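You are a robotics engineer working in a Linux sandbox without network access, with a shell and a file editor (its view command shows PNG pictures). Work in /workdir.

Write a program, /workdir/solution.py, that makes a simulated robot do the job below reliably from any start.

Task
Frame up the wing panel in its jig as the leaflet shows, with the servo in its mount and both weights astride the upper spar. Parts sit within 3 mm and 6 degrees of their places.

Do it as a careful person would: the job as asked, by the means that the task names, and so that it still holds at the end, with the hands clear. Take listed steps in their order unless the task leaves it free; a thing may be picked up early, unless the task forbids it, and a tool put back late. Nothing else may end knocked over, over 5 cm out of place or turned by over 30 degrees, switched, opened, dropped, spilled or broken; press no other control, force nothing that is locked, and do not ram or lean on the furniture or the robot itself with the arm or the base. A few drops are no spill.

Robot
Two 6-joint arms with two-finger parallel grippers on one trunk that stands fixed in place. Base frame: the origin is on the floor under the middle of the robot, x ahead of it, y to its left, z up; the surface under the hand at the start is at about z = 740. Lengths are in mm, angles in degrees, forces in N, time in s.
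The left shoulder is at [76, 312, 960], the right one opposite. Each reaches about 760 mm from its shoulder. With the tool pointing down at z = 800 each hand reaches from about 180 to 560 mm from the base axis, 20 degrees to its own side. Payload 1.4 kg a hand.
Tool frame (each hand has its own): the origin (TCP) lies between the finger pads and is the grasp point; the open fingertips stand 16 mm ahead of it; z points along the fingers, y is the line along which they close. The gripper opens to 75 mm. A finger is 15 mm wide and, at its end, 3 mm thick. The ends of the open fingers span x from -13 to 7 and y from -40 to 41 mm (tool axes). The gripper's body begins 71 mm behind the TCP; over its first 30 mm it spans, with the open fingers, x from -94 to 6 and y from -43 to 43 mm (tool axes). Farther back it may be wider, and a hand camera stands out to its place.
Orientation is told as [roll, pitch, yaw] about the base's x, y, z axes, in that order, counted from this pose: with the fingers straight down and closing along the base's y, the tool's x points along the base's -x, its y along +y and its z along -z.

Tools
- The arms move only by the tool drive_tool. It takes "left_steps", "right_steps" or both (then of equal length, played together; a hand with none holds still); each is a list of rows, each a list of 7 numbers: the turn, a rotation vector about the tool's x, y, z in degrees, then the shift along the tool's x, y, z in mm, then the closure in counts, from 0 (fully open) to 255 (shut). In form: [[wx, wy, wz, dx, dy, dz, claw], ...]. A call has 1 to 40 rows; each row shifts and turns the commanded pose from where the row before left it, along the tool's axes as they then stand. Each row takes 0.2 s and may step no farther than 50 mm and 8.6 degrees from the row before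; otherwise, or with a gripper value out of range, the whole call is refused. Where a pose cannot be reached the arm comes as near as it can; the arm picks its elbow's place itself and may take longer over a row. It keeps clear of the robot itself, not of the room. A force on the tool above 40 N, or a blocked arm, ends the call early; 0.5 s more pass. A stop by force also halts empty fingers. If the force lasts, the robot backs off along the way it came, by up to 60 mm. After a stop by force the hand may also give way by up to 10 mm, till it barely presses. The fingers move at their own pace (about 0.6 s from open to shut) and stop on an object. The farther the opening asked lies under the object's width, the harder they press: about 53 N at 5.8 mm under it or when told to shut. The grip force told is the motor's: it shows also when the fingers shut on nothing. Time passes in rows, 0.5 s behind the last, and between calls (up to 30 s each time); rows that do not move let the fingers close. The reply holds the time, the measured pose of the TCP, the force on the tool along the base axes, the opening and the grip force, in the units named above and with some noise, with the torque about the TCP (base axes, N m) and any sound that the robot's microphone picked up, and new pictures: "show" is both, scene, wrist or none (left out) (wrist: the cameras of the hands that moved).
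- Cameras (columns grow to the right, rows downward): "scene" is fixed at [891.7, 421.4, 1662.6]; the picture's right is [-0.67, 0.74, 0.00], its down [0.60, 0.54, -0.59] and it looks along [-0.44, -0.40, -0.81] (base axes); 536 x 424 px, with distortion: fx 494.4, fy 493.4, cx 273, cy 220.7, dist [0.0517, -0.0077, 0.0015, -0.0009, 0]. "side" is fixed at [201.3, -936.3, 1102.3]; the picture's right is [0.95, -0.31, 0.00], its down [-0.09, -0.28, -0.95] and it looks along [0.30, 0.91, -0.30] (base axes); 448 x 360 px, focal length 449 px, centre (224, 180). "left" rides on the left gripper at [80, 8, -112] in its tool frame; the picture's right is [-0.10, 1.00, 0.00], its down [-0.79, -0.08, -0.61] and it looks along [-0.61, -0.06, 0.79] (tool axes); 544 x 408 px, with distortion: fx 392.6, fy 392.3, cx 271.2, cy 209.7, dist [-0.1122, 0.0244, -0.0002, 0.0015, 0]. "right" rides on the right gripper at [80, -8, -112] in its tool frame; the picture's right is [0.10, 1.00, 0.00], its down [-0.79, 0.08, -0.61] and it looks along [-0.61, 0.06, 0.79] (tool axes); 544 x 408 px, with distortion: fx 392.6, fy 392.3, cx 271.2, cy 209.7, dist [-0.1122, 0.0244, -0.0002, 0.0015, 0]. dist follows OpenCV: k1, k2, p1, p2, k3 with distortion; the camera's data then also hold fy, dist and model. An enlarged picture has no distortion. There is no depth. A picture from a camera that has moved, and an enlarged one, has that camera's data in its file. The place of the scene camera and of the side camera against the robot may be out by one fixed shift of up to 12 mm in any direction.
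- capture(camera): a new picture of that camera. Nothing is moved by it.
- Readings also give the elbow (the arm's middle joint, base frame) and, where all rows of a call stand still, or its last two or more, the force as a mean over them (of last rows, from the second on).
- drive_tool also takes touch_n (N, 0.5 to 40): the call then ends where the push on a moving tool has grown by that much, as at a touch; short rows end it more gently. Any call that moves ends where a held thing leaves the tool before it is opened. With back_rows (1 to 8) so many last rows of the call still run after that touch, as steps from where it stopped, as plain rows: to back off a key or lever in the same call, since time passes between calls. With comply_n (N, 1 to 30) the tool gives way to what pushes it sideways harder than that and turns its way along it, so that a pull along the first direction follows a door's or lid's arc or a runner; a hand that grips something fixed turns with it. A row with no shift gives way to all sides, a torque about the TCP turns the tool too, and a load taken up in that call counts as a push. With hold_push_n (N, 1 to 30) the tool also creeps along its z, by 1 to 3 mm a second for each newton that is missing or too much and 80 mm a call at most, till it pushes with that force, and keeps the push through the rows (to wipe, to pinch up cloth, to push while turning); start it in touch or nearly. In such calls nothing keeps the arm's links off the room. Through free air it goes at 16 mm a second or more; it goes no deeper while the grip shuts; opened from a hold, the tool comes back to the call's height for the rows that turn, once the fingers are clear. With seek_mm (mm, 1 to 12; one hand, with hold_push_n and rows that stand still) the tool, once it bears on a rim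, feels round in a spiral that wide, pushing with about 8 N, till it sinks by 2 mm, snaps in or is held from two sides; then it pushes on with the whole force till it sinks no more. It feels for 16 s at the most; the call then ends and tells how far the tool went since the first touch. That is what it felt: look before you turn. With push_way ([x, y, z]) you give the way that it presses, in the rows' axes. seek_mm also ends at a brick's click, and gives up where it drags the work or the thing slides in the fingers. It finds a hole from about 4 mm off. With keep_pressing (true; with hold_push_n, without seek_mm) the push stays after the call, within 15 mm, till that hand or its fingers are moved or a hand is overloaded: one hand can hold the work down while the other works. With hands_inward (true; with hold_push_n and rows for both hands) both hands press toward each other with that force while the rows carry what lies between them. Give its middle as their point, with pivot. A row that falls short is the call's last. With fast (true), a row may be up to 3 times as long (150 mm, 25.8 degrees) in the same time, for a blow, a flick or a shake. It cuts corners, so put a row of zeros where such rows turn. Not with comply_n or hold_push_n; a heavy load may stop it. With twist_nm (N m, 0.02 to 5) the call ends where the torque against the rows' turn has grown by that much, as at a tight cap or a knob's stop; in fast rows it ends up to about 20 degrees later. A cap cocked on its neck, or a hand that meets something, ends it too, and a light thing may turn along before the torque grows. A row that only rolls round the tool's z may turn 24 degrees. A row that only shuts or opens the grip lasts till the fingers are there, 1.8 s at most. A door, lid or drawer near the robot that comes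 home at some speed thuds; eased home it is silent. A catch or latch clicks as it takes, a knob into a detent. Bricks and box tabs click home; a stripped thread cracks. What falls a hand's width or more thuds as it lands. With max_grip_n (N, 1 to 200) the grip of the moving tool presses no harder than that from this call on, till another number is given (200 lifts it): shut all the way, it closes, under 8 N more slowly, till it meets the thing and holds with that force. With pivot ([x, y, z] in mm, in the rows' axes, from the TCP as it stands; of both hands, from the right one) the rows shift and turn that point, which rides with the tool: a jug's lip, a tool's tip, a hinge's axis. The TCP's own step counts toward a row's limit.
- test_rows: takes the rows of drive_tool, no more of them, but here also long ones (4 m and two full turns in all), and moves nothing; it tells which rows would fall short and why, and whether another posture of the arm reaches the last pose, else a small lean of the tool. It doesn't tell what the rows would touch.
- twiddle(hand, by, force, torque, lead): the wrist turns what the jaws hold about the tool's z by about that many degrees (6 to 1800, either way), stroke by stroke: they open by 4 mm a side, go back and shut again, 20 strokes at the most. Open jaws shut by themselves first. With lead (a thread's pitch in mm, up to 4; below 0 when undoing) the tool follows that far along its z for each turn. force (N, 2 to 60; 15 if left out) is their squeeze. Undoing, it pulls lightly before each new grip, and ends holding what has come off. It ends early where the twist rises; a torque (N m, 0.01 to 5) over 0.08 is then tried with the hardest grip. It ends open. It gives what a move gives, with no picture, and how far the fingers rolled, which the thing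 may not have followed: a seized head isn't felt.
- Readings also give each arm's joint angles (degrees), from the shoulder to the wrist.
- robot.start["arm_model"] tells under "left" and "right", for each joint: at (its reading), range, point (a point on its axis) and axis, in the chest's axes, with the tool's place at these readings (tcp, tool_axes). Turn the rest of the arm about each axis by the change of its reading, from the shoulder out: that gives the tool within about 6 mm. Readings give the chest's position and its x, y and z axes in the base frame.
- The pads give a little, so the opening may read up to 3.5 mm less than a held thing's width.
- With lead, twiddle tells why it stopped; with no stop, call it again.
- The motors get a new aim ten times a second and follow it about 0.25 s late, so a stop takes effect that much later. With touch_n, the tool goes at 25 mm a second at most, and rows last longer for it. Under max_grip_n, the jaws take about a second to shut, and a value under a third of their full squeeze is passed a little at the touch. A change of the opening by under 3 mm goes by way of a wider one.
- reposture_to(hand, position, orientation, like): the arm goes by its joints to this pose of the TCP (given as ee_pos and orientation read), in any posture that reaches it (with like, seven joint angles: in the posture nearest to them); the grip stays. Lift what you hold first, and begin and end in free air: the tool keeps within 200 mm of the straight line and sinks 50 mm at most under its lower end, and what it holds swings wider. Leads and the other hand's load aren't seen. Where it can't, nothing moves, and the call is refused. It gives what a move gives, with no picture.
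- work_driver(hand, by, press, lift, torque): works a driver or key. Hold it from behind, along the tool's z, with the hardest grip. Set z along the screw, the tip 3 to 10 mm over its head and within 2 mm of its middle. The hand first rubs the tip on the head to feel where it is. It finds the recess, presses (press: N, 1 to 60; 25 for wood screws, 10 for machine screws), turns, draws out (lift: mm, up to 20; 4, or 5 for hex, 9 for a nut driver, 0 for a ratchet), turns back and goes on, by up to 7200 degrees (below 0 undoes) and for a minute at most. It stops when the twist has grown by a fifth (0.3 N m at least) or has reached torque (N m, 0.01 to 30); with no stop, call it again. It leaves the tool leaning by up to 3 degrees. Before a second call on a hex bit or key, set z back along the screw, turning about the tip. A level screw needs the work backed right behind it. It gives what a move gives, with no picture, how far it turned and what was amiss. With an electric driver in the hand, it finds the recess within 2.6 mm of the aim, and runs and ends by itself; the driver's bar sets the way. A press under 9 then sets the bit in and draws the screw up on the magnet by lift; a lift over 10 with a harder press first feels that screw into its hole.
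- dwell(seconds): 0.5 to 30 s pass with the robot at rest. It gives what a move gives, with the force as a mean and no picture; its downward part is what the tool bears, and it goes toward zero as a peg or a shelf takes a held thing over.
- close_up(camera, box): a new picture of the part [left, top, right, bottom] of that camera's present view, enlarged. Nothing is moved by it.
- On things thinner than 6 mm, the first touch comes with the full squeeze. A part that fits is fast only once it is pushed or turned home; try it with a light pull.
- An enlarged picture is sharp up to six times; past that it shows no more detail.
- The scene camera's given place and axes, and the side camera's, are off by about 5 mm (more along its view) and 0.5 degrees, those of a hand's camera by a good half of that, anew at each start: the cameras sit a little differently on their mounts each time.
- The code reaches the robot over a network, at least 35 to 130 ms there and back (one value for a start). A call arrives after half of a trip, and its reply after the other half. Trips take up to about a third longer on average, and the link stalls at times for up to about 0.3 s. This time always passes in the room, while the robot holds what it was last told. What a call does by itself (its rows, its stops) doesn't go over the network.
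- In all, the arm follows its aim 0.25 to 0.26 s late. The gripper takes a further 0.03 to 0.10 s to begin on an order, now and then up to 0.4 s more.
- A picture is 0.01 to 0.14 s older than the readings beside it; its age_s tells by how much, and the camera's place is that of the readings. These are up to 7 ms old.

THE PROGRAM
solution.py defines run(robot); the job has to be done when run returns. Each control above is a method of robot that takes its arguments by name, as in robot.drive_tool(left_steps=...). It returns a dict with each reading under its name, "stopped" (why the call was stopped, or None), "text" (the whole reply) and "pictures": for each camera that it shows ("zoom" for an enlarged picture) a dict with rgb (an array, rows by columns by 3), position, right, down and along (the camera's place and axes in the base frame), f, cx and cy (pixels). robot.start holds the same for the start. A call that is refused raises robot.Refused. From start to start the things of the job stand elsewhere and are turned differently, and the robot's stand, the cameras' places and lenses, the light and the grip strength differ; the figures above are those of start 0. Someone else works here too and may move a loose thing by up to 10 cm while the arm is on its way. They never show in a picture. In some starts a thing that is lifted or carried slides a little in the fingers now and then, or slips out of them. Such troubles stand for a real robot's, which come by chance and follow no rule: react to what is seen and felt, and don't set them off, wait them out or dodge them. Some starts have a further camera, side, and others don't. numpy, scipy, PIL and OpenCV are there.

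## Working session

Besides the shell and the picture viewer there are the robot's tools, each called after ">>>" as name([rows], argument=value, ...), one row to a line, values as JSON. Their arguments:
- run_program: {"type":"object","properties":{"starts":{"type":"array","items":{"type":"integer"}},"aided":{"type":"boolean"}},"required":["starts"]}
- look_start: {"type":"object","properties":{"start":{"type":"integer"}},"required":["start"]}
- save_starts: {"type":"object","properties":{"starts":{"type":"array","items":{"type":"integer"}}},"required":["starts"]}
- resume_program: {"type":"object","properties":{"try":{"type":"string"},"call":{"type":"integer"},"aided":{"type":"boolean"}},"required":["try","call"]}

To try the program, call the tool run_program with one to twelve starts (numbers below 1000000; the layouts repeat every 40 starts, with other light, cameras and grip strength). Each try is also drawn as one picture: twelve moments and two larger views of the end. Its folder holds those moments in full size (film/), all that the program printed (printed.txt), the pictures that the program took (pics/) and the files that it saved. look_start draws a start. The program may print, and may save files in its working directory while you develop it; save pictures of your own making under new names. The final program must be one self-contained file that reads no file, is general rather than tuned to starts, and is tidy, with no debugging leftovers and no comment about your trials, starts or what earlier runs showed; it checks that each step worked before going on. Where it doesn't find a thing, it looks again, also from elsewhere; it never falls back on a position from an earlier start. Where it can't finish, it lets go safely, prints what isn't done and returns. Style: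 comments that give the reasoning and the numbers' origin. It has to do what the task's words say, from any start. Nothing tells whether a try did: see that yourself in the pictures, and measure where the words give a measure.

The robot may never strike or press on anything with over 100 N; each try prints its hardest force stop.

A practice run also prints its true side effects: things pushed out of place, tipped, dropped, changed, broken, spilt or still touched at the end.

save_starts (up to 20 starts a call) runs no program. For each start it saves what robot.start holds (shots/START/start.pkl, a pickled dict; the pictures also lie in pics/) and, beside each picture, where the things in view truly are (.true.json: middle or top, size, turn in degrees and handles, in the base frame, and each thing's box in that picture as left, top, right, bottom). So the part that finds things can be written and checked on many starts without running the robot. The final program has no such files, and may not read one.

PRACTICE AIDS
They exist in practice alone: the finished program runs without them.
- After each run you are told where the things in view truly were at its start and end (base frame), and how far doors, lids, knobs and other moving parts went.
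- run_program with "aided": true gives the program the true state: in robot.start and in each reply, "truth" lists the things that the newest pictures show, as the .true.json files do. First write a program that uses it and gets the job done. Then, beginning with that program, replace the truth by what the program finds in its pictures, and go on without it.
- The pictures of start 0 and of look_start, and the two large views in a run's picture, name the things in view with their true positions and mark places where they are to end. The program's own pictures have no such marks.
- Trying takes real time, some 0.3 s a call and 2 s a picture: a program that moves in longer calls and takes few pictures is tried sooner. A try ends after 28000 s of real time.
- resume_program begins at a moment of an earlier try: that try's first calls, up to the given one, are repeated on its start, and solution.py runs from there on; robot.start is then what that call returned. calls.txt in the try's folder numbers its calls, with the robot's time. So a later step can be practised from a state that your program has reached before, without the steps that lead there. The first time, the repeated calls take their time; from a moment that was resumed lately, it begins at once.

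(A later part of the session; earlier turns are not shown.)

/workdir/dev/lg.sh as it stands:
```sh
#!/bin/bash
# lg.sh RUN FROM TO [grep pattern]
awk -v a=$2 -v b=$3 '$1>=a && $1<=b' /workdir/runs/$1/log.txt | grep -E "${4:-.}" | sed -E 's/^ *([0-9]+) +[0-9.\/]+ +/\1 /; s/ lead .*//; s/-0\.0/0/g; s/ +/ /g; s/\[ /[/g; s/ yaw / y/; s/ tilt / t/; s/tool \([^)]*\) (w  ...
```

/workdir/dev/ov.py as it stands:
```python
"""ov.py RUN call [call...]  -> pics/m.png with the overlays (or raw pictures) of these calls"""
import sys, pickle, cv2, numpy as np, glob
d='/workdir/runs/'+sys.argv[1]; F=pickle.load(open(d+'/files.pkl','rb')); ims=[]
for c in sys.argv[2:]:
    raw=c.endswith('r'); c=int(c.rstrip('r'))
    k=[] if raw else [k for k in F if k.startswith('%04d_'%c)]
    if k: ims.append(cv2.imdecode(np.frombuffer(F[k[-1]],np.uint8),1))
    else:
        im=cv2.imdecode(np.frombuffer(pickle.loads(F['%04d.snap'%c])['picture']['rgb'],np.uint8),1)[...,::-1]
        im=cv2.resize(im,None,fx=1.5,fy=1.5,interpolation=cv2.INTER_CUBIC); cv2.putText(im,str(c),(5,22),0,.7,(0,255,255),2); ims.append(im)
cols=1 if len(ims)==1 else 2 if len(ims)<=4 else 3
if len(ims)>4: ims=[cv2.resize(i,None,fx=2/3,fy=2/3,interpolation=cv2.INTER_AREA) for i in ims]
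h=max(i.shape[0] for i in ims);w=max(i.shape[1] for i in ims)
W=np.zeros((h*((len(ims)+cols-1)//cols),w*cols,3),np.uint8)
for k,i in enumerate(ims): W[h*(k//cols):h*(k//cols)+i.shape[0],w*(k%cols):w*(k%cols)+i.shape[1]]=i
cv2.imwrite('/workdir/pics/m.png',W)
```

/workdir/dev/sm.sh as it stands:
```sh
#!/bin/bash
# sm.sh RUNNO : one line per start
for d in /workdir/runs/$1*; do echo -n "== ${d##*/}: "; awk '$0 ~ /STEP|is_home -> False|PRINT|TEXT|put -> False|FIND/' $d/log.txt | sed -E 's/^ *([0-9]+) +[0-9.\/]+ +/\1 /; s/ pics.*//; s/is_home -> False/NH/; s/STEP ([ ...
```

>>> run_program(starts=[40,41,42,43,44,45,46,47,48,49,50,51], aided=true)

```text
start 40: the program ran to its end; ended at 1109 s after 531 calls; force stops 0; side effects: none; picture: runs/026_start40/film.png
truly, at the start (base frame, mm): brown root rib middle [502.0, 197.0, 766.0], turned -90.0 degrees; brown root rib middle [502.0, 337.0, 766.0], turned -90.0 degrees; balsa rib middle [502.0, 365.0, 766.0], turned -90.0 degrees; balsa rib middle [502.0, 141.0, 766.0], turned -90.0 degrees; orange servo rib middle [502.0, 281.0, 766.0], turned -90.0 degrees; orange servo rib middle [502.0, 169.0, 766.0], turned -90.0 degrees; balsa rib middle [502.0, 253.0, 766.0], turned -90.0 degrees; balsa rib middle [502.0, 309.0, 766.0], turned -90.0 degrees; balsa rib middle [502.0, 225.0, 766.0], turned -90.0 degrees; spruce spar middle [432.0, -282.0, 768.0], turned 0.0 degrees; spruce spar middle [432.0, -356.0, 768.0], turned 0.0 degrees; carbon spar middle [432.0, -319.0, 767.0], turned 0.0 degrees; carbon spar middle [432.0, -393.0, 767.0], turned 0.0 degrees; leading edge strip middle [432.0, -430.0, 770.0], turned 0.0 degrees; trailing edge strip middle [432.0, -474.0, 768.0], turned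 0.0 degrees; servo mount middle [264.0, -239.0, 757.0], turned 40.0 degrees
truly, at the end (base frame, mm): brown root rib middle [467.0, 92.0, 780.0], turned -90.0 degrees; brown root rib middle [467.0, 54.0, 780.0], turned -90.0 degrees; balsa rib middle [467.0, 16.0, 780.0], turned -90.0 degrees; balsa rib middle [467.0, -212.0, 780.0], turned -90.0 degrees; orange servo rib middle [466.0, -59.0, 780.0], turned -90.0 degrees; orange servo rib middle [466.0, -98.0, 780.0], turned -90.0 degrees; balsa rib middle [467.0, -136.0, 780.0], turned -90.0 degrees; balsa rib middle [467.0, -22.0, 780.0], turned -90.0 degrees; balsa rib middle [467.0, -174.0, 780.0], turned -90.0 degrees; spruce spar middle [442.0, -60.0, 770.0], turned 90.0 degrees; spruce spar middle [442.0, -59.0, 790.0], turned 90.0 degrees; carbon spar middle [412.0, -59.0, 786.0], turned 90.0 degrees; carbon spar middle [499.0, -59.0, 783.0], turned 90.0 degrees; leading edge strip middle [385.0, -60.0, 772.0], turned -90.0 degrees; trailing edge strip middle [556.0, -60.0, 770.0], turned -90.0 degrees; servo mount middle [471.0, -78.0, 781.0], turned 90.0 degrees
[463] the weight is not where it was
[470] the weight is not where it was
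[477] the weight is not where it was
[484] the weight is not where it was
[489] the weight is not where it was
[494] the weight is not where it was
[499] the weight is not where it was
[504] the weight is not where it was
[509] the weight is not where it was
[516] the weight is not where it was
[523] the weight is not where it was
[528] the weight is not where it was
[529] the weight would not go in
[531] Not done: weight by the root, weight by the tip
calls 531 pics 240 t 1108 real 2694

start 41: the program ran to its end; ended at 1570 s after 708 calls; force stops 0; side effects: none; picture: runs/026_start41/film.png
truly, at the start (base frame, mm): brown root rib middle [502.0, 147.0, 766.0], turned -90.0 degrees; brown root rib middle [502.0, 287.0, 766.0], turned -90.0 degrees; balsa rib middle [502.0, 315.0, 766.0], turned -90.0 degrees; balsa rib middle [502.0, 91.0, 766.0], turned -90.0 degrees; orange servo rib middle [502.0, 231.0, 766.0], turned -90.0 degrees; orange servo rib middle [502.0, 119.0, 766.0], turned -90.0 degrees; balsa rib middle [502.0, 203.0, 766.0], turned -90.0 degrees; balsa rib middle [502.0, 259.0, 766.0], turned -90.0 degrees; balsa rib middle [502.0, 175.0, 766.0], turned -90.0 degrees; spruce spar middle [432.0, -332.0, 768.0], turned 0.0 degrees; spruce spar middle [432.0, -406.0, 768.0], turned 0.0 degrees; carbon spar middle [432.0, -369.0, 767.0], turned 0.0 degrees; carbon spar middle [432.0, -443.0, 767.0], turned 0.0 degrees; leading edge strip middle [546.0, -612.0, 746.0], turned 13.0 degrees; trailing edge strip middle [432.0, -524.0, 768.0], turned 0.0 degrees; servo mount middle [330.0, 234.0, 757.0], turned 68.0 degrees
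truly, at the end (base frame, mm): brown root rib middle [467.0, 42.0, 780.0], turned -90.0 degrees; brown root rib middle [467.0, 4.0, 780.0], turned -90.0 degrees; balsa rib middle [467.0, -34.0, 780.0], turned -90.0 degrees; balsa rib middle [467.0, -262.0, 780.0], turned -90.0 degrees; orange servo rib middle [466.0, -110.0, 780.0], turned -90.0 degrees; orange servo rib middle [467.0, -148.0, 780.0], turned -90.0 degrees; balsa rib middle [467.0, -186.0, 780.0], turned -90.0 degrees; balsa rib middle [467.0, -72.0, 780.0], turned -90.0 degrees; balsa rib middle [467.0, -224.0, 780.0], turned -90.0 degrees; spruce spar middle [442.0, -110.0, 770.0], turned 90.0 degrees; spruce spar middle [442.0, -111.0, 790.0], turned 90.0 degrees; carbon spar middle [412.0, -111.0, 786.0], turned 90.0 degrees; carbon spar middle [499.0, -111.0, 783.0], turned 90.0 degrees; leading edge strip middle [385.0, -110.0, 772.0], turned -90.0 degrees; trailing edge strip middle [556.0, -110.0, 770.0], turned -90.0 degrees; servo mount middle [471.0, -128.0, 781.0], turned -90.0 degrees
[281] no hand can grip the leading edge as it seems to lie
[304] no hand can grip the leading edge as it seems to lie
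[653] no hand can grip the weight as it seems to lie
[707] the weight was not found
[708] Not done: weight by the tip
calls 708 pics 322 t 1570 real 3506

start 42: the program ran to its end; ended at 2273 s after 938 calls; force stops 0; side effects: none; picture: runs/026_start42/film.png
truly, at the start (base frame, mm): brown root rib middle [502.0, 97.0, 766.0], turned -90.0 degrees; brown root rib middle [502.0, 237.0, 766.0], turned -90.0 degrees; balsa rib middle [502.0, 265.0, 766.0], turned -90.0 degrees; balsa rib middle [502.0, 41.0, 766.0], turned -90.0 degrees; orange servo rib middle [502.0, 181.0, 766.0], turned -90.0 degrees; orange servo rib middle [502.0, 69.0, 766.0], turned -90.0 degrees; balsa rib middle [502.0, 153.0, 766.0], turned -90.0 degrees; balsa rib middle [502.0, 209.0, 766.0], turned -90.0 degrees; balsa rib middle [502.0, 125.0, 766.0], turned -90.0 degrees; spruce spar middle [432.0, -382.0, 768.0], turned 0.0 degrees; spruce spar middle [432.0, -456.0, 768.0], turned 0.0 degrees; carbon spar middle [432.0, -419.0, 767.0], turned 0.0 degrees; carbon spar middle [432.0, -493.0, 767.0], turned 0.0 degrees; leading edge strip middle [432.0, -530.0, 770.0], turned 0.0 degrees; trailing edge strip middle [432.0, -574.0, 768.0], turned 0.0 degrees; servo mount middle [288.0, -66.0, 757.0], turned 142.0 degrees
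truly, at the end (base frame, mm): brown root rib middle [468.0, -8.0, 780.0], turned -90.0 degrees; brown root rib middle [468.0, -46.0, 780.0], turned -90.0 degrees; balsa rib middle [468.0, -84.0, 780.0], turned -90.0 degrees; balsa rib middle [468.0, -312.0, 780.0], turned -90.0 degrees; orange servo rib middle [468.0, -160.0, 780.0], turned -90.0 degrees; orange servo rib middle [468.0, -198.0, 780.0], turned -90.0 degrees; balsa rib middle [468.0, -236.0, 780.0], turned -90.0 degrees; balsa rib middle [468.0, -122.0, 780.0], turned -90.0 degrees; balsa rib middle [468.0, -274.0, 780.0], turned -90.0 degrees; spruce spar middle [442.0, -160.0, 770.0], turned 90.0 degrees; spruce spar middle [443.0, -159.0, 790.0], turned 90.0 degrees; carbon spar middle [413.0, -160.0, 786.0], turned 90.0 degrees; carbon spar middle [500.0, -160.0, 783.0], turned 90.0 degrees; leading edge strip middle [385.0, -159.0, 772.0], turned -90.0 degrees; trailing edge strip middle [556.0, -159.0, 770.0], turned -90.0 degrees; servo mount middle [473.0, -179.0, 781.0], turned 90.0 degrees
[509] the servo is not seen in the fingers
[509] the servo has left the fingers
solution.py:2161: UserWarning: Gimbal lock detected. Setting third angle to zero since it is not possible to uniquely determine all angles.
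  if after: after(r, self, *a, **k)
[608] the servo is not where it was
[613] no hand can look at [-286. -101.  -14.]
[709] the servo is not seen in the fingers
[709] the servo has left the fingers
[824] the fingers did not close on the servo
[938] The panel is framed up.
calls 938 pics 430 t 2273 real 4010

start 43: the program ran to its end; ended at 1481 s after 664 calls; force stops 0; side effects: none; picture: runs/026_start43/film.png
truly, at the start (base frame, mm): brown root rib middle [552.0, 147.0, 766.0], turned -90.0 degrees; brown root rib middle [552.0, 287.0, 766.0], turned -90.0 degrees; balsa rib middle [552.0, 315.0, 766.0], turned -90.0 degrees; balsa rib middle [552.0, 91.0, 766.0], turned -90.0 degrees; orange servo rib middle [552.0, 231.0, 766.0], turned -90.0 degrees; orange servo rib middle [552.0, 119.0, 766.0], turned -90.0 degrees; balsa rib middle [552.0, 203.0, 766.0], turned -90.0 degrees; balsa rib middle [552.0, 259.0, 766.0], turned -90.0 degrees; balsa rib middle [552.0, 175.0, 766.0], turned -90.0 degrees; spruce spar middle [482.0, -332.0, 768.0], turned 0.0 degrees; spruce spar middle [482.0, -406.0, 768.0], turned 0.0 degrees; carbon spar middle [482.0, -369.0, 767.0], turned 0.0 degrees; carbon spar middle [482.0, -443.0, 767.0], turned 0.0 degrees; leading edge strip middle [476.0, -612.0, 746.0], turned 167.0 degrees; trailing edge strip middle [482.0, -524.0, 768.0], turned 0.0 degrees; servo mount middle [326.0, -140.0, 757.0], turned -122.0 degrees
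truly, at the end (base frame, mm): brown root rib middle [517.0, 42.0, 780.0], turned -90.0 degrees; brown root rib middle [517.0, 4.0, 780.0], turned -90.0 degrees; balsa rib middle [517.0, -34.0, 780.0], turned -90.0 degrees; balsa rib middle [517.0, -262.0, 780.0], turned -90.0 degrees; orange servo rib middle [517.0, -110.0, 780.0], turned -90.0 degrees; orange servo rib middle [517.0, -148.0, 780.0], turned -90.0 degrees; balsa rib middle [517.0, -186.0, 780.0], turned -90.0 degrees; balsa rib middle [517.0, -72.0, 780.0], turned -90.0 degrees; balsa rib middle [517.0, -224.0, 780.0], turned -90.0 degrees; spruce spar middle [492.0, -110.0, 770.0], turned 90.0 degrees; spruce spar middle [492.0, -109.0, 790.0], turned 90.0 degrees; carbon spar middle [462.0, -109.0, 786.0], turned 90.0 degrees; carbon spar middle [549.0, -109.0, 783.0], turned 90.0 degrees; leading edge strip middle [435.0, -110.0, 772.0], turned -90.0 degrees; trailing edge strip middle [606.0, -110.0, 770.0], turned -90.0 degrees; servo mount middle [521.0, -130.0, 781.0], turned -90.0 degrees
[664] The panel is framed up.
calls 664 pics 317 t 1479 real 3370

start 44: the program ran to its end; ended at 1427 s after 707 calls; force stops 0; side effects: none; picture: runs/026_start44/film.png
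truly, at the start (base frame, mm): brown root rib middle [552.0, 147.0, 766.0], turned -90.0 degrees; brown root rib middle [552.0, 287.0, 766.0], turned -90.0 degrees; balsa rib middle [552.0, 315.0, 766.0], turned -90.0 degrees; balsa rib middle [552.0, 91.0, 766.0], turned -90.0 degrees; orange servo rib middle [552.0, 231.0, 766.0], turned -90.0 degrees; orange servo rib middle [552.0, 119.0, 766.0], turned -90.0 degrees; balsa rib middle [552.0, 203.0, 766.0], turned -90.0 degrees; balsa rib middle [552.0, 259.0, 766.0], turned -90.0 degrees; balsa rib middle [552.0, 175.0, 766.0], turned -90.0 degrees; spruce spar middle [482.0, -332.0, 768.0], turned 0.0 degrees; spruce spar middle [482.0, -406.0, 768.0], turned 0.0 degrees; carbon spar middle [482.0, -369.0, 767.0], turned 0.0 degrees; carbon spar middle [482.0, -443.0, 767.0], turned 0.0 degrees; leading edge strip middle [482.0, -480.0, 770.0], turned 0.0 degrees; trailing edge strip middle [482.0, -524.0, 768.0], turned 0.0 degrees; servo mount middle [312.0, -92.0, 756.0], turned -112.0 degrees
truly, at the end (base frame, mm): brown root rib middle [518.0, 42.0, 780.0], turned -90.0 degrees; brown root rib middle [518.0, 4.0, 780.0], turned -90.0 degrees; balsa rib middle [517.0, -34.0, 780.0], turned -90.0 degrees; balsa rib middle [516.0, -262.0, 780.0], turned -90.0 degrees; orange servo rib middle [517.0, -110.0, 780.0], turned -90.0 degrees; orange servo rib middle [517.0, -148.0, 780.0], turned -90.0 degrees; balsa rib middle [517.0, -186.0, 780.0], turned -90.0 degrees; balsa rib middle [517.0, -72.0, 780.0], turned -90.0 degrees; balsa rib middle [516.0, -224.0, 780.0], turned -90.0 degrees; spruce spar middle [492.0, -110.0, 770.0], turned 90.0 degrees; spruce spar middle [492.0, -109.0, 790.0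], turned 90.0 degrees; carbon spar middle [462.0, -109.0, 786.0], turned 90.0 degrees; carbon spar middle [549.0, -109.0, 783.0], turned 90.0 degrees; leading edge strip middle [436.0, -109.0, 772.0], turned -90.0 degrees; trailing edge strip middle [606.0, -110.0, 770.0], turned -90.0 degrees; servo mount middle [522.0, -129.0, 781.0], turned -90.0 degrees
[534] the weight is not where it was
[593] the weight is not seen in the fingers
[707] The panel is framed up.
calls 707 pics 334 t 1427 real 3909

start 45: the program ran to its end; ended at 1550 s after 708 calls; force stops 0; side effects: none; picture: runs/026_start45/film.png
truly, at the start (base frame, mm): brown root rib middle [502.0, 97.0, 766.0], turned -90.0 degrees; brown root rib middle [502.0, 237.0, 766.0], turned -90.0 degrees; balsa rib middle [502.0, 265.0, 766.0], turned -90.0 degrees; balsa rib middle [502.0, 41.0, 766.0], turned -90.0 degrees; orange servo rib middle [502.0, 181.0, 766.0], turned -90.0 degrees; orange servo rib middle [502.0, 69.0, 766.0], turned -90.0 degrees; balsa rib middle [502.0, 153.0, 766.0], turned -90.0 degrees; balsa rib middle [502.0, 209.0, 766.0], turned -90.0 degrees; balsa rib middle [502.0, 125.0, 766.0], turned -90.0 degrees; spruce spar middle [432.0, -382.0, 768.0], turned 0.0 degrees; spruce spar middle [432.0, -456.0, 768.0], turned 0.0 degrees; carbon spar middle [432.0, -419.0, 767.0], turned 0.0 degrees; carbon spar middle [432.0, -493.0, 767.0], turned 0.0 degrees; leading edge strip middle [472.0, -693.0, 746.0], turned -7.0 degrees; trailing edge strip middle [432.0, -574.0, 768.0], turned 0.0 degrees; servo mount middle [268.0, -56.0, 757.0], turned -66.0 degrees
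truly, at the end (base frame, mm): brown root rib middle [467.0, -8.0, 780.0], turned -90.0 degrees; brown root rib middle [467.0, -46.0, 780.0], turned -90.0 degrees; balsa rib middle [467.0, -84.0, 780.0], turned -90.0 degrees; balsa rib middle [466.0, -312.0, 780.0], turned -90.0 degrees; orange servo rib middle [466.0, -160.0, 780.0], turned -90.0 degrees; orange servo rib middle [466.0, -198.0, 780.0], turned -90.0 degrees; balsa rib middle [466.0, -236.0, 780.0], turned -90.0 degrees; balsa rib middle [467.0, -122.0, 780.0], turned -90.0 degrees; balsa rib middle [466.0, -274.0, 780.0], turned -90.0 degrees; spruce spar middle [442.0, -160.0, 770.0], turned 90.0 degrees; spruce spar middle [442.0, -159.0, 790.0], turned 90.0 degrees; carbon spar middle [412.0, -159.0, 786.0], turned 90.0 degrees; carbon spar middle [499.0, -160.0, 783.0], turned 90.0 degrees; leading edge strip middle [385.0, -160.0, 772.0], turned -90.0 degrees; trailing edge strip middle [556.0, -159.0, 770.0], turned -90.0 degrees; servo mount middle [471.0, -179.0, 781.0], turned -90.0 degrees
[272] the leading edge is not where it was
[323] no hand can grip the leading edge as it seems to lie
[371] no hand can grip the leading edge as it seems to lie
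[393] no hand can grip the leading edge as it seems to lie
[708] The panel is framed up.
calls 708 pics 322 t 1550 real 3253

start 46: the program ran to its end; ended at 1249 s after 594 calls; force stops 0; side effects: none; picture: runs/026_start46/film.png
truly, at the start (base frame, mm): brown root rib middle [502.0, 97.0, 766.0], turned -90.0 degrees; brown root rib middle [502.0, 237.0, 766.0], turned -90.0 degrees; balsa rib middle [502.0, 265.0, 766.0], turned -90.0 degrees; balsa rib middle [502.0, 41.0, 766.0], turned -90.0 degrees; orange servo rib middle [502.0, 181.0, 766.0], turned -90.0 degrees; orange servo rib middle [502.0, 69.0, 766.0], turned -90.0 degrees; balsa rib middle [502.0, 153.0, 766.0], turned -90.0 degrees; balsa rib middle [502.0, 209.0, 766.0], turned -90.0 degrees; balsa rib middle [502.0, 125.0, 766.0], turned -90.0 degrees; spruce spar middle [432.0, -382.0, 768.0], turned 0.0 degrees; spruce spar middle [432.0, -456.0, 768.0], turned 0.0 degrees; carbon spar middle [432.0, -419.0, 767.0], turned 0.0 degrees; carbon spar middle [432.0, -493.0, 767.0], turned 0.0 degrees; leading edge strip middle [463.0, -650.0, 746.0], turned -176.0 degrees; trailing edge strip middle [432.0, -574.0, 768.0], turned 0.0 degrees; servo mount middle [308.0, -324.0, 757.0], turned -47.0 degrees
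truly, at the end (base frame, mm): brown root rib middle [467.0, -8.0, 780.0], turned -90.0 degrees; brown root rib middle [466.0, -46.0, 780.0], turned -90.0 degrees; balsa rib middle [466.0, -84.0, 780.0], turned -90.0 degrees; balsa rib middle [466.0, -312.0, 780.0], turned -90.0 degrees; orange servo rib middle [466.0, -160.0, 780.0], turned -90.0 degrees; orange servo rib middle [466.0, -198.0, 780.0], turned -90.0 degrees; balsa rib middle [466.0, -236.0, 780.0], turned -90.0 degrees; balsa rib middle [466.0, -122.0, 780.0], turned -90.0 degrees; balsa rib middle [466.0, -274.0, 780.0], turned -90.0 degrees; spruce spar middle [442.0, -160.0, 770.0], turned 90.0 degrees; spruce spar middle [442.0, -159.0, 790.0], turned 90.0 degrees; carbon spar middle [411.0, -159.0, 786.0], turned 90.0 degrees; carbon spar middle [499.0, -160.0, 783.0], turned 90.0 degrees; leading edge strip middle [385.0, -160.0, 772.0], turned -90.0 degrees; trailing edge strip middle [556.0, -160.0, 770.0], turned -90.0 degrees; servo mount middle [471.0, -178.0, 781.0], turned 90.0 degrees
[544] the weight is not where it was
[594] The panel is framed up.
calls 594 pics 274 t 1249 real 2915

start 47: the program ran to its end; ended at 1147 s after 552 calls; force stops 0; side effects: none; picture: runs/026_start47/film.png
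truly, at the start (base frame, mm): brown root rib middle [552.0, 147.0, 766.0], turned -90.0 degrees; brown root rib middle [552.0, 287.0, 766.0], turned -90.0 degrees; balsa rib middle [552.0, 315.0, 766.0], turned -90.0 degrees; balsa rib middle [552.0, 91.0, 766.0], turned -90.0 degrees; orange servo rib middle [552.0, 231.0, 766.0], turned -90.0 degrees; orange servo rib middle [552.0, 119.0, 766.0], turned -90.0 degrees; balsa rib middle [552.0, 203.0, 766.0], turned -90.0 degrees; balsa rib middle [552.0, 259.0, 766.0], turned -90.0 degrees; balsa rib middle [552.0, 175.0, 766.0], turned -90.0 degrees; spruce spar middle [482.0, -332.0, 768.0], turned 0.0 degrees; spruce spar middle [482.0, -406.0, 768.0], turned 0.0 degrees; carbon spar middle [482.0, -369.0, 767.0], turned 0.0 degrees; carbon spar middle [482.0, -443.0, 767.0], turned 0.0 degrees; leading edge strip middle [482.0, -480.0, 770.0], turned 0.0 degrees; trailing edge strip middle [482.0, -524.0, 768.0], turned 0.0 degrees; servo mount middle [344.0, -262.0, 757.0], turned 9.0 degrees
truly, at the end (base frame, mm): brown root rib middle [517.0, 42.0, 780.0], turned -90.0 degrees; brown root rib middle [517.0, 4.0, 780.0], turned -90.0 degrees; balsa rib middle [517.0, -34.0, 780.0], turned -90.0 degrees; balsa rib middle [516.0, -262.0, 780.0], turned -90.0 degrees; orange servo rib middle [517.0, -110.0, 780.0], turned -90.0 degrees; orange servo rib middle [517.0, -148.0, 780.0], turned -90.0 degrees; balsa rib middle [517.0, -186.0, 780.0], turned -90.0 degrees; balsa rib middle [517.0, -72.0, 780.0], turned -90.0 degrees; balsa rib middle [517.0, -224.0, 780.0], turned -90.0 degrees; spruce spar middle [492.0, -110.0, 770.0], turned 90.0 degrees; spruce spar middle [492.0, -109.0, 790.0],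 turned 90.0 degrees; carbon spar middle [462.0, -109.0, 786.0], turned 90.0 degrees; carbon spar middle [549.0, -109.0, 783.0], turned 90.0 degrees; leading edge strip middle [435.0, -109.0, 772.0], turned -90.0 degrees; trailing edge strip middle [606.0, -111.0, 770.0], turned -90.0 degrees; servo mount middle [521.0, -129.0, 781.0], turned 90.0 degrees
[552] The panel is framed up.
calls 552 pics 256 t 1147 real 2876

start 48: the program ran to its end; ended at 1035 s after 482 calls; force stops 0; side effects: none; picture: runs/026_start48/film.png
truly, at the start (base frame, mm): brown root rib middle [452.0, 197.0, 766.0], turned -90.0 degrees; brown root rib middle [452.0, 337.0, 766.0], turned -90.0 degrees; balsa rib middle [452.0, 365.0, 766.0], turned -90.0 degrees; balsa rib middle [452.0, 141.0, 766.0], turned -90.0 degrees; orange servo rib middle [452.0, 281.0, 766.0], turned -90.0 degrees; orange servo rib middle [452.0, 169.0, 766.0], turned -90.0 degrees; balsa rib middle [452.0, 253.0, 766.0], turned -90.0 degrees; balsa rib middle [452.0, 309.0, 766.0], turned -90.0 degrees; balsa rib middle [452.0, 225.0, 766.0], turned -90.0 degrees; spruce spar middle [382.0, -282.0, 768.0], turned 0.0 degrees; spruce spar middle [382.0, -356.0, 768.0], turned 0.0 degrees; carbon spar middle [382.0, -319.0, 767.0], turned 0.0 degrees; carbon spar middle [382.0, -393.0, 767.0], turned 0.0 degrees; leading edge strip middle [382.0, -430.0, 770.0], turned 0.0 degrees; trailing edge strip middle [382.0, -474.0, 768.0], turned 0.0 degrees; servo mount middle [321.0, 258.0, 757.0], turned -124.0 degrees
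truly, at the end (base frame, mm): brown root rib middle [418.0, 92.0, 780.0], turned -90.0 degrees; brown root rib middle [417.0, 54.0, 780.0], turned -90.0 degrees; balsa rib middle [417.0, 16.0, 780.0], turned -90.0 degrees; balsa rib middle [417.0, -212.0, 780.0], turned -90.0 degrees; orange servo rib middle [417.0, -60.0, 780.0], turned -90.0 degrees; orange servo rib middle [417.0, -98.0, 780.0], turned -90.0 degrees; balsa rib middle [417.0, -136.0, 780.0], turned -90.0 degrees; balsa rib middle [417.0, -22.0, 780.0], turned -90.0 degrees; balsa rib middle [417.0, -174.0, 780.0], turned -90.0 degrees; spruce spar middle [392.0, -60.0, 770.0], turned 90.0 degrees; spruce spar middle [392.0, -60.0, 790.0], turned 90.0 degrees; carbon spar middle [362.0, -60.0, 786.0], turned 90.0 degrees; carbon spar middle [449.0, -60.0, 783.0], turned 90.0 degrees; leading edge strip middle [335.0, -60.0, 772.0], turned -90.0 degrees; trailing edge strip middle [506.0, -60.0, 770.0], turned -90.0 degrees; servo mount middle [422.0, -79.0, 781.0], turned 90.0 degrees
[482] The panel is framed up.
calls 482 pics 219 t 1035 real 2512

start 49: the program ran to its end; ended at 1051 s after 518 calls; force stops 0; side effects: none; picture: runs/026_start49/film.png
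truly, at the start (base frame, mm): brown root rib middle [502.0, 197.0, 766.0], turned -90.0 degrees; brown root rib middle [502.0, 337.0, 766.0], turned -90.0 degrees; balsa rib middle [502.0, 365.0, 766.0], turned -90.0 degrees; balsa rib middle [502.0, 141.0, 766.0], turned -90.0 degrees; orange servo rib middle [502.0, 281.0, 766.0], turned -90.0 degrees; orange servo rib middle [502.0, 169.0, 766.0], turned -90.0 degrees; balsa rib middle [502.0, 253.0, 766.0], turned -90.0 degrees; balsa rib middle [502.0, 309.0, 766.0], turned -90.0 degrees; balsa rib middle [502.0, 225.0, 766.0], turned -90.0 degrees; spruce spar middle [432.0, -282.0, 768.0], turned 0.0 degrees; spruce spar middle [432.0, -356.0, 768.0], turned 0.0 degrees; carbon spar middle [432.0, -319.0, 767.0], turned 0.0 degrees; carbon spar middle [432.0, -393.0, 767.0], turned 0.0 degrees; leading edge strip middle [432.0, -430.0, 770.0], turned 0.0 degrees; trailing edge strip middle [432.0, -474.0, 768.0], turned 0.0 degrees; servo mount middle [362.0, 325.0, 757.0], turned -121.0 degrees
truly, at the end (base frame, mm): brown root rib middle [468.0, 92.0, 780.0], turned -90.0 degrees; brown root rib middle [468.0, 54.0, 780.0], turned -90.0 degrees; balsa rib middle [467.0, 16.0, 780.0], turned -90.0 degrees; balsa rib middle [467.0, -212.0, 780.0], turned -90.0 degrees; orange servo rib middle [467.0, -60.0, 780.0], turned -90.0 degrees; orange servo rib middle [467.0, -98.0, 780.0], turned -90.0 degrees; balsa rib middle [467.0, -136.0, 780.0], turned -90.0 degrees; balsa rib middle [467.0, -22.0, 780.0], turned -90.0 degrees; balsa rib middle [467.0, -174.0, 780.0], turned -90.0 degrees; spruce spar middle [442.0, -59.0, 770.0], turned 90.0 degrees; spruce spar middle [442.0, -60.0, 790.0], turned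 90.0 degrees; carbon spar middle [412.0, -60.0, 786.0], turned 90.0 degrees; carbon spar middle [499.0, -59.0, 783.0], turned 90.0 degrees; leading edge strip middle [385.0, -60.0, 772.0], turned -90.0 degrees; trailing edge strip middle [556.0, -60.0, 770.0], turned -90.0 degrees; servo mount middle [472.0, -79.0, 781.0], turned 90.0 degrees
[518] The panel is framed up.
calls 518 pics 241 t 1051 real 2681

start 50: the program ran to its end; ended at 1430 s after 585 calls; force stops 0; side effects: none; picture: runs/026_start50/film.png
truly, at the start (base frame, mm): brown root rib middle [452.0, 147.0, 766.0], turned -90.0 degrees; brown root rib middle [452.0, 287.0, 766.0], turned -90.0 degrees; balsa rib middle [452.0, 315.0, 766.0], turned -90.0 degrees; balsa rib middle [452.0, 91.0, 766.0], turned -90.0 degrees; orange servo rib middle [452.0, 231.0, 766.0], turned -90.0 degrees; orange servo rib middle [452.0, 119.0, 766.0], turned -90.0 degrees; balsa rib middle [452.0, 203.0, 766.0], turned -90.0 degrees; balsa rib middle [452.0, 259.0, 766.0], turned -90.0 degrees; balsa rib middle [452.0, 175.0, 766.0], turned -90.0 degrees; spruce spar middle [382.0, -332.0, 768.0], turned 0.0 degrees; spruce spar middle [382.0, -406.0, 768.0], turned 0.0 degrees; carbon spar middle [382.0, -369.0, 767.0], turned 0.0 degrees; carbon spar middle [382.0, -443.0, 767.0], turned 0.0 degrees; leading edge strip middle [382.0, -480.0, 770.0], turned 0.0 degrees; trailing edge strip middle [382.0, -524.0, 768.0], turned 0.0 degrees; servo mount middle [211.0, 191.0, 754.0], turned 85.0 degrees
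truly, at the end (base frame, mm): brown root rib middle [416.0, 42.0, 780.0], turned -90.0 degrees; brown root rib middle [416.0, 4.0, 780.0], turned -90.0 degrees; balsa rib middle [416.0, -34.0, 780.0], turned -90.0 degrees; balsa rib middle [416.0, -262.0, 780.0], turned -90.0 degrees; orange servo rib middle [416.0, -110.0, 780.0], turned -90.0 degrees; orange servo rib middle [416.0, -148.0, 780.0], turned -90.0 degrees; balsa rib middle [416.0, -186.0, 780.0], turned -90.0 degrees; balsa rib middle [416.0, -72.0, 780.0], turned -90.0 degrees; balsa rib middle [416.0, -224.0, 780.0], turned -90.0 degrees; spruce spar middle [392.0, -111.0, 770.0], turned 90.0 degrees; spruce spar middle [391.0, -110.0, 790.0], turned 90.0 degrees; carbon spar middle [361.0, -111.0, 786.0], turned 90.0 degrees; carbon spar middle [448.0, -110.0, 783.0], turned 90.0 degrees; leading edge strip middle [335.0, -110.0, 772.0], turned -90.0 degrees; trailing edge strip middle [506.0, -110.0, 770.0], turned -90.0 degrees; servo mount middle [210.0, 192.0, 754.0], turned 87.0 degrees
[584] the servo was not found
[585] Not done: servo mount, servo, weight by the root, weight by the tip
calls 585 pics 265 t 1430 real 2864

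start 51: the program ran to its end; ended at 1286 s after 637 calls; force stops 0; side effects: none; picture: runs/026_start51/film.png
truly, at the start (base frame, mm): brown root rib middle [502.0, 147.0, 766.0], turned -90.0 degrees; brown root rib middle [502.0, 287.0, 766.0], turned -90.0 degrees; balsa rib middle [502.0, 315.0, 766.0], turned -90.0 degrees; balsa rib middle [502.0, 91.0, 766.0], turned -90.0 degrees; orange servo rib middle [502.0, 231.0, 766.0], turned -90.0 degrees; orange servo rib middle [502.0, 119.0, 766.0], turned -90.0 degrees; balsa rib middle [502.0, 203.0, 766.0], turned -90.0 degrees; balsa rib middle [502.0, 259.0, 766.0], turned -90.0 degrees; balsa rib middle [502.0, 175.0, 766.0], turned -90.0 degrees; spruce spar middle [432.0, -332.0, 768.0], turned 0.0 degrees; spruce spar middle [432.0, -406.0, 768.0], turned 0.0 degrees; carbon spar middle [432.0, -369.0, 767.0], turned 0.0 degrees; carbon spar middle [432.0, -443.0, 767.0], turned 0.0 degrees; leading edge strip middle [432.0, -480.0, 770.0], turned 0.0 degrees; trailing edge strip middle [432.0, -524.0, 768.0], turned 0.0 degrees; servo mount middle [259.0, -101.0, 754.0], turned -16.0 degrees
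truly, at the end (base frame, mm): brown root rib middle [467.0, 42.0, 780.0], turned -90.0 degrees; brown root rib middle [467.0, 4.0, 780.0], turned -90.0 degrees; balsa rib middle [467.0, -34.0, 780.0], turned -90.0 degrees; balsa rib middle [467.0, -262.0, 780.0], turned -90.0 degrees; orange servo rib middle [466.0, -110.0, 780.0], turned -90.0 degrees; orange servo rib middle [466.0, -148.0, 780.0], turned -90.0 degrees; balsa rib middle [467.0, -186.0, 780.0], turned -90.0 degrees; balsa rib middle [467.0, -72.0, 780.0], turned -90.0 degrees; balsa rib middle [467.0, -224.0, 780.0], turned -90.0 degrees; spruce spar middle [442.0, -110.0, 770.0], turned 90.0 degrees; spruce spar middle [442.0, -111.0, 790.0], turned 90.0 degrees; carbon spar middle [412.0, -111.0, 786.0], turned 90.0 degrees; carbon spar middle [499.0, -111.0, 783.0], turned 90.0 degrees; leading edge strip middle [385.0, -110.0, 772.0], turned -90.0 degrees; trailing edge strip middle [556.0, -110.0, 770.0], turned -90.0 degrees; servo mount middle [471.0, -129.0, 781.0], turned -90.0 degrees
[456] no hand can grip the weight as it seems to lie
[459] no hand can look at [-309.  148.  -14.]
[465] no hand can grip the weight as it seems to lie
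[468] no hand can look at [-305.  143.  -14.]
[482] no hand can grip the weight as it seems to lie
[485] no hand can look at [-305.  143.  -14.]
[499] no hand can grip the weight as it seems to lie
[502] no hand can look at [-309.  147.  -14.]
[516] no hand can grip the weight as it seems to lie
[519] no hand can look at [-309.  147.  -14.]
[533] no hand can grip the weight as it seems to lie
[536] no hand can look at [-309.  146.  -14.]
[550] no hand can grip the weight as it seems to lie
[553] no hand can look at [-309.  146.  -14.]
[567] no hand can grip the weight as it seems to lie
[570] no hand can look at [-309.  146.  -14.]
[584] no hand can grip the weight as it seems to lie
[587] no hand can look at [-309.  146.  -14.]
[601] no hand can grip the weight as it seems to lie
[604] no hand can look at [-309.  145.  -14.]
[618] no hand can grip the weight as it seems to lie
[621] no hand can look at [-309.  146.  -14.]
[635] no hand can grip the weight as it seems to lie
[636] the weight would not go in
[637] Not done: weight by the root, weight by the tip
calls 637 pics 290 t 1286 real 3028
```

```bash
cd /workdir; dev/sm.sh 026 | sed -E 's/[0-9]+ S[0-9]+;//g; s/[0-9]+ FIND;//g; s/(no hand can [a-z]+)[^;]*/\1/g' | cut -c1-420; dev/lg.sh 026_start40 360 475 "identify|leads|PLAN|locate" | cut -c1-170
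```

```text
== 026_start40: 128 NH;291 NH;318 NH;340 NH;409 NH;412 NH;418 NH;421 NH;443 NH;446 NH;452 NH;463 the weight is not where it was;470 the weight is not where it was;477 the weight is not where it was;484 the weight is not where it was;489 the weight is not where it was;494 the weight is not where it was;499 the weight is not where it was;504 the weight is not where it was;509 the weight is not where it was;516 the weig
== 026_start41: 281 no hand can grip;304 no hand can grip;405 NH;534 NH;556 NH;559 NH;564 NH;567 NH;575 NH;578 NH;583 NH;586 NH;586 put -> False;615 NH;618 NH;625 NH;653 no hand can grip;707 the weight was not found;708 NOT DONE;
== 026_start42: 154 NH;319 NH;509 the servo is not seen in the fingers;509 the servo has left the fingers;608 the servo is not where it was;613 no hand can look;709 the servo is not seen in the fingers;709 the servo has left the fingers;824 the fingers did not close on the servo;938 The panel is framed up.;
== 026_start43: 294 NH;381 NH;404 NH;541 NH;544 NH;550 NH;572 NH;597 NH;600 NH;606 NH;609 NH;664 The panel is framed up.;
== 026_start44: 150 NH;393 NH;396 NH;402 NH;405 NH;475 NH;478 NH;485 NH;534 the weight is not where it was;567 NH;570 NH;576 NH;579 NH;585 NH;588 NH;593 the weight is not seen in the fingers;604 NH;607 NH;614 NH;617 NH;622 NH;625 NH;632 NH;635 NH;635 put -> False;661 NH;664 NH;672 NH;675 NH;680 NH;683 NH;707 The panel is framed up.;
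== 026_start45: 254 NH;272 the leading edge is not where it was;323 no hand can grip;371 no hand can grip;393 no hand can grip;570 NH;591 NH;708 The panel is framed up.;
== 026_start46: 117 NH;280 NH;475 NH;494 NH;544 the weight is not where it was;594 The panel is framed up.;
== 026_start47: 172 NH;197 NH;256 NH;275 NH;375 NH;397 NH;438 NH;441 NH;465 NH;552 The panel is framed up.;
== 026_start48: 154 NH;173 NH;377 NH;421 NH;424 NH;482 The panel is framed up.;
== 026_start49: 190 NH;212 NH;231 NH;321 NH;324 NH;409 NH;412 NH;440 NH;443 NH;451 NH;518 The panel is framed up.;
== 026_start50: 198 NH;233 NH;584 the servo was not found;585 NOT DONE;
== 026_start51: 89 NH;226 NH;248 NH;366 NH;442 NH;445 NH;450 NH;456 no hand can grip;459 no hand can look;465 no hand can grip;468 no hand can look;482 no hand can grip;485 no hand can look;499 no hand can grip;502 no hand can look;516 no hand can grip;519 no hand can look;533 no hand can grip;536 no hand can look;550 no hand can grip;553 no hand can look;567 no hand can grip;570 no hand can look;584 no hand can grip
360 identify mount margin 0.25 0.89 156 (-201.0 -179.3 -15.0|-24.8 15.8 121.2) TRUE [-204. -179. -10.] y39.0 t30 off [-0.3 0.4 0.2]
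362 identify servo margin 0.53 0.89 206 (-169.4 -46.6 -14.1|-0.3 0.2 -45.7) TRUE [-204. -179. -10.] y39.0 t30 off [-34.7 -132.4 -9.3]
367 identify weight margin 0.47 0.91 133 (27.8 492.1 -25.8|-0.2 -0.5 77.8) 
369 identify weight margin 0.73 1.00 108 (-213.7 103.6 -19.0|-9.6 16.3 139.2) 
369 PLAN mount left tip [0. 0.9 6.5] from (-197.6 -171.6 2.0|19.1 -33.6 -159.6) to (-150.0 55.9 7.5|0 -43.0 -90.0) cost 4.8 final False open 48 48
372 locate l mount T 1.00 37 [37|36] (-204.7 -180.7 -11.3|-24.8 16.4 120.8) TRUE [-204. -179. -10.] y39.0 t30 off [3.4 1.6 -3.5]
374 locate l mount T 1.00 47 [47|47] (-205.5 -181.4 -11.4|-23.8 16.3 120.7) TRUE [-204. -179. -10.] y39.0 t30 off [4.2 2.3 -3.5]
376 locate l mount T 1.00 48 [48|47] (-203.8 -180.7 -11.5|-22.9 16.2 120.6) TRUE [-204. -179. -10.] y39.0 t30 off [2.4 1.6 -3.4]
378 locate l mount T 0.90 45 [40|39] (-205.0 -180.9 -10.5|-21.1 16.3 120.9) TRUE [-204. -179. -10.] y39.0 t30 off [3.5 1.7 -4.4]
389 locate r mount T 0.80 74 [-11|55] (-154.1 44.0 -14.4|0.2 -0.2 -179.8) TRUE [-154. 43. -9.] y90.0 t0 off [0.1 -1. -0.1]
392 locate l mount T 0.83 120 [95|94] (-153.2 43.4 -14.1|-0.7 0.0 -179.3) TRUE [-154. 43. -9.] y90.0 t0 off [-0.8 -0.3 -0.4]
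392 PLAN mount right tip [-0. -0.2 6. ] from (-153.1 39.1 7.3|0 -10.7 90.7) to (5.0 -23.1 31.5|0.0 -10.0 90.0) cost 4.6 final T open 48 37
397 locate r mount T 0.81 99 [76|66] (-154.5 46.0 -13.4|-1.0 -0.9 -179.4) TRUE [-154. 43. -9.] y90.0 t0 off [0.4 -2.9 -1.1]
399 locate r mount T 0.75 87 [58|54] (-152.9 45.0 -13.2|-0.8 0.2 -179.9) TRUE [-154. 43. -9.] y90.0 t0 off [-1. -2. -1.3]
430 locate l mount T 0.84 78 [63|65] (5.0 -19.2 10.1|0 -0.1 179.5) TRUE [5. -19. 15.] y90.0 t0 off [-0. 0.2 -0.6]
430 PLAN servo right tip [0. 0. 18.5] from (-170.3 -47.6 20.4|0.2 0.3 44.3) to (5.0 -20.5 40.2|0.0 0.0 90.0) cost 2.7 final T open 28 28
432 locate r servo T 0.94 75 [70|60] (-169.2 -48.5 -14.0|-0.2 -0.3 -45.6) TRUE [1. -38. 14.] y-90.0 t0 off [170.2 10.4 14.6]
434 locate r servo T 0.87 83 [71|59] (-169.1 -48.7 -14.1|-0.1 -0.3 -45.9) TRUE [1. -38. 14.] y-90.0 t0 off [170.1 10.6 14.7]
458 locate l servo T 0.76 57 [39|28] (4.6 -18.4 5.4|0.0 -0.6 0.7) TRUE [4. -18. 15.] y90.0 t0 off [-0.5 0.4 -3.8]
458 PLAN weight left tip [-0. -1.9 17.3] from (-216.7 113.8 11.7|-18.7 29.0 39.9) to (-25.0 106.1 48.5|0 40.0 90.0) cost 4.8 final T open 52 52
463 locate l weight False 0.28 12 [-19|-14] (-213.7 103.6 -19.0|-9.6 16.3 139.2) 
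466 locate l weight T 0.90 72 [64|52] (-215.6 106.8 -19.1|-10.6 13.2 140.3) 
466 PLAN weight left tip [-0. -1.9 17.3] from (-217.9 115.5 12.1|-15.0 28.5 43.0) to (-25.0 106.1 48.5|0 40.0 90.0) cost 4.7 final T open 52 52
468 locate l weight T 0.49 25 [-1|6] (-216.3 104.4 -18.7|-7.4 13.0 140.3) 
470 locate l weight False 0.34 19 [-18|-24] (-216.3 104.4 -18.7|-7.4 13.0 140.3) 
473 locate l weight T 0.94 72 [67|73] (-215.5 106.8 -19.3|-10.6 13.4 140.2) 
473 PLAN weight left tip [-0. -1.9 17.3] from (-217.8 115.6 11.8|-15.3 28.6 42.8) to (-25.0 106.1 48.5|0 40.0 90.0) cost 4.7 final T open 52 52
475 locate l weight T 0.45 25 [-5|-6] (-216.2 105.3 -18.6|-7.7 13.0 139.7) 
```

```bash
cd /workdir; python3 dev/ov.py 026_start40 369 463 466 468 372 397; for r in 40 41 43 44 49; do echo == $r; awk '$0~/STEP|is_home -> False|put -> False/' runs/026_start$r/log.txt | sed -E 's/^ *([0-9]+) +[0-9.\/]+ +/\1 /; s/ pics.*//; s/is_home -> False/NH/; s/STEP [0-9]+ //' | tr '\n' ';' | sed 's/.*upper spar/US/'; echo; done
```

```text
== 40
US;340 NH;346 servo mount;409 NH;412 NH;418 NH;421 NH;430 servo;443 NH;446 NH;452 NH;458 weight by the root;
== 41
US;457 servo mount;534 NH;540 servo;556 NH;559 NH;564 NH;567 NH;575 NH;578 NH;583 NH;586 NH;586 put -> False;615 NH;618 NH;625 NH;631 weight by the root;653 weight by the tip;
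== 43
US;404 NH;410 servo mount;541 NH;544 NH;550 NH;556 servo;572 NH;580 weight by the root;597 NH;600 NH;606 NH;609 NH;617 weight by the tip;
== 44
US;393 NH;396 NH;402 NH;405 NH;415 servo mount;460 servo;475 NH;478 NH;485 NH;491 weight by the root;512 weight by the tip;567 NH;570 NH;576 NH;579 NH;585 NH;588 NH;604 NH;607 NH;614 NH;617 NH;622 NH;625 NH;632 NH;635 NH;635 put -> False;661 NH;664 NH;672 NH;675 NH;680 NH;683 NH;
== 49
US;375 servo mount;409 NH;412 NH;423 servo;440 NH;443 NH;451 NH;457 weight by the root;483 weight by the tip;
```

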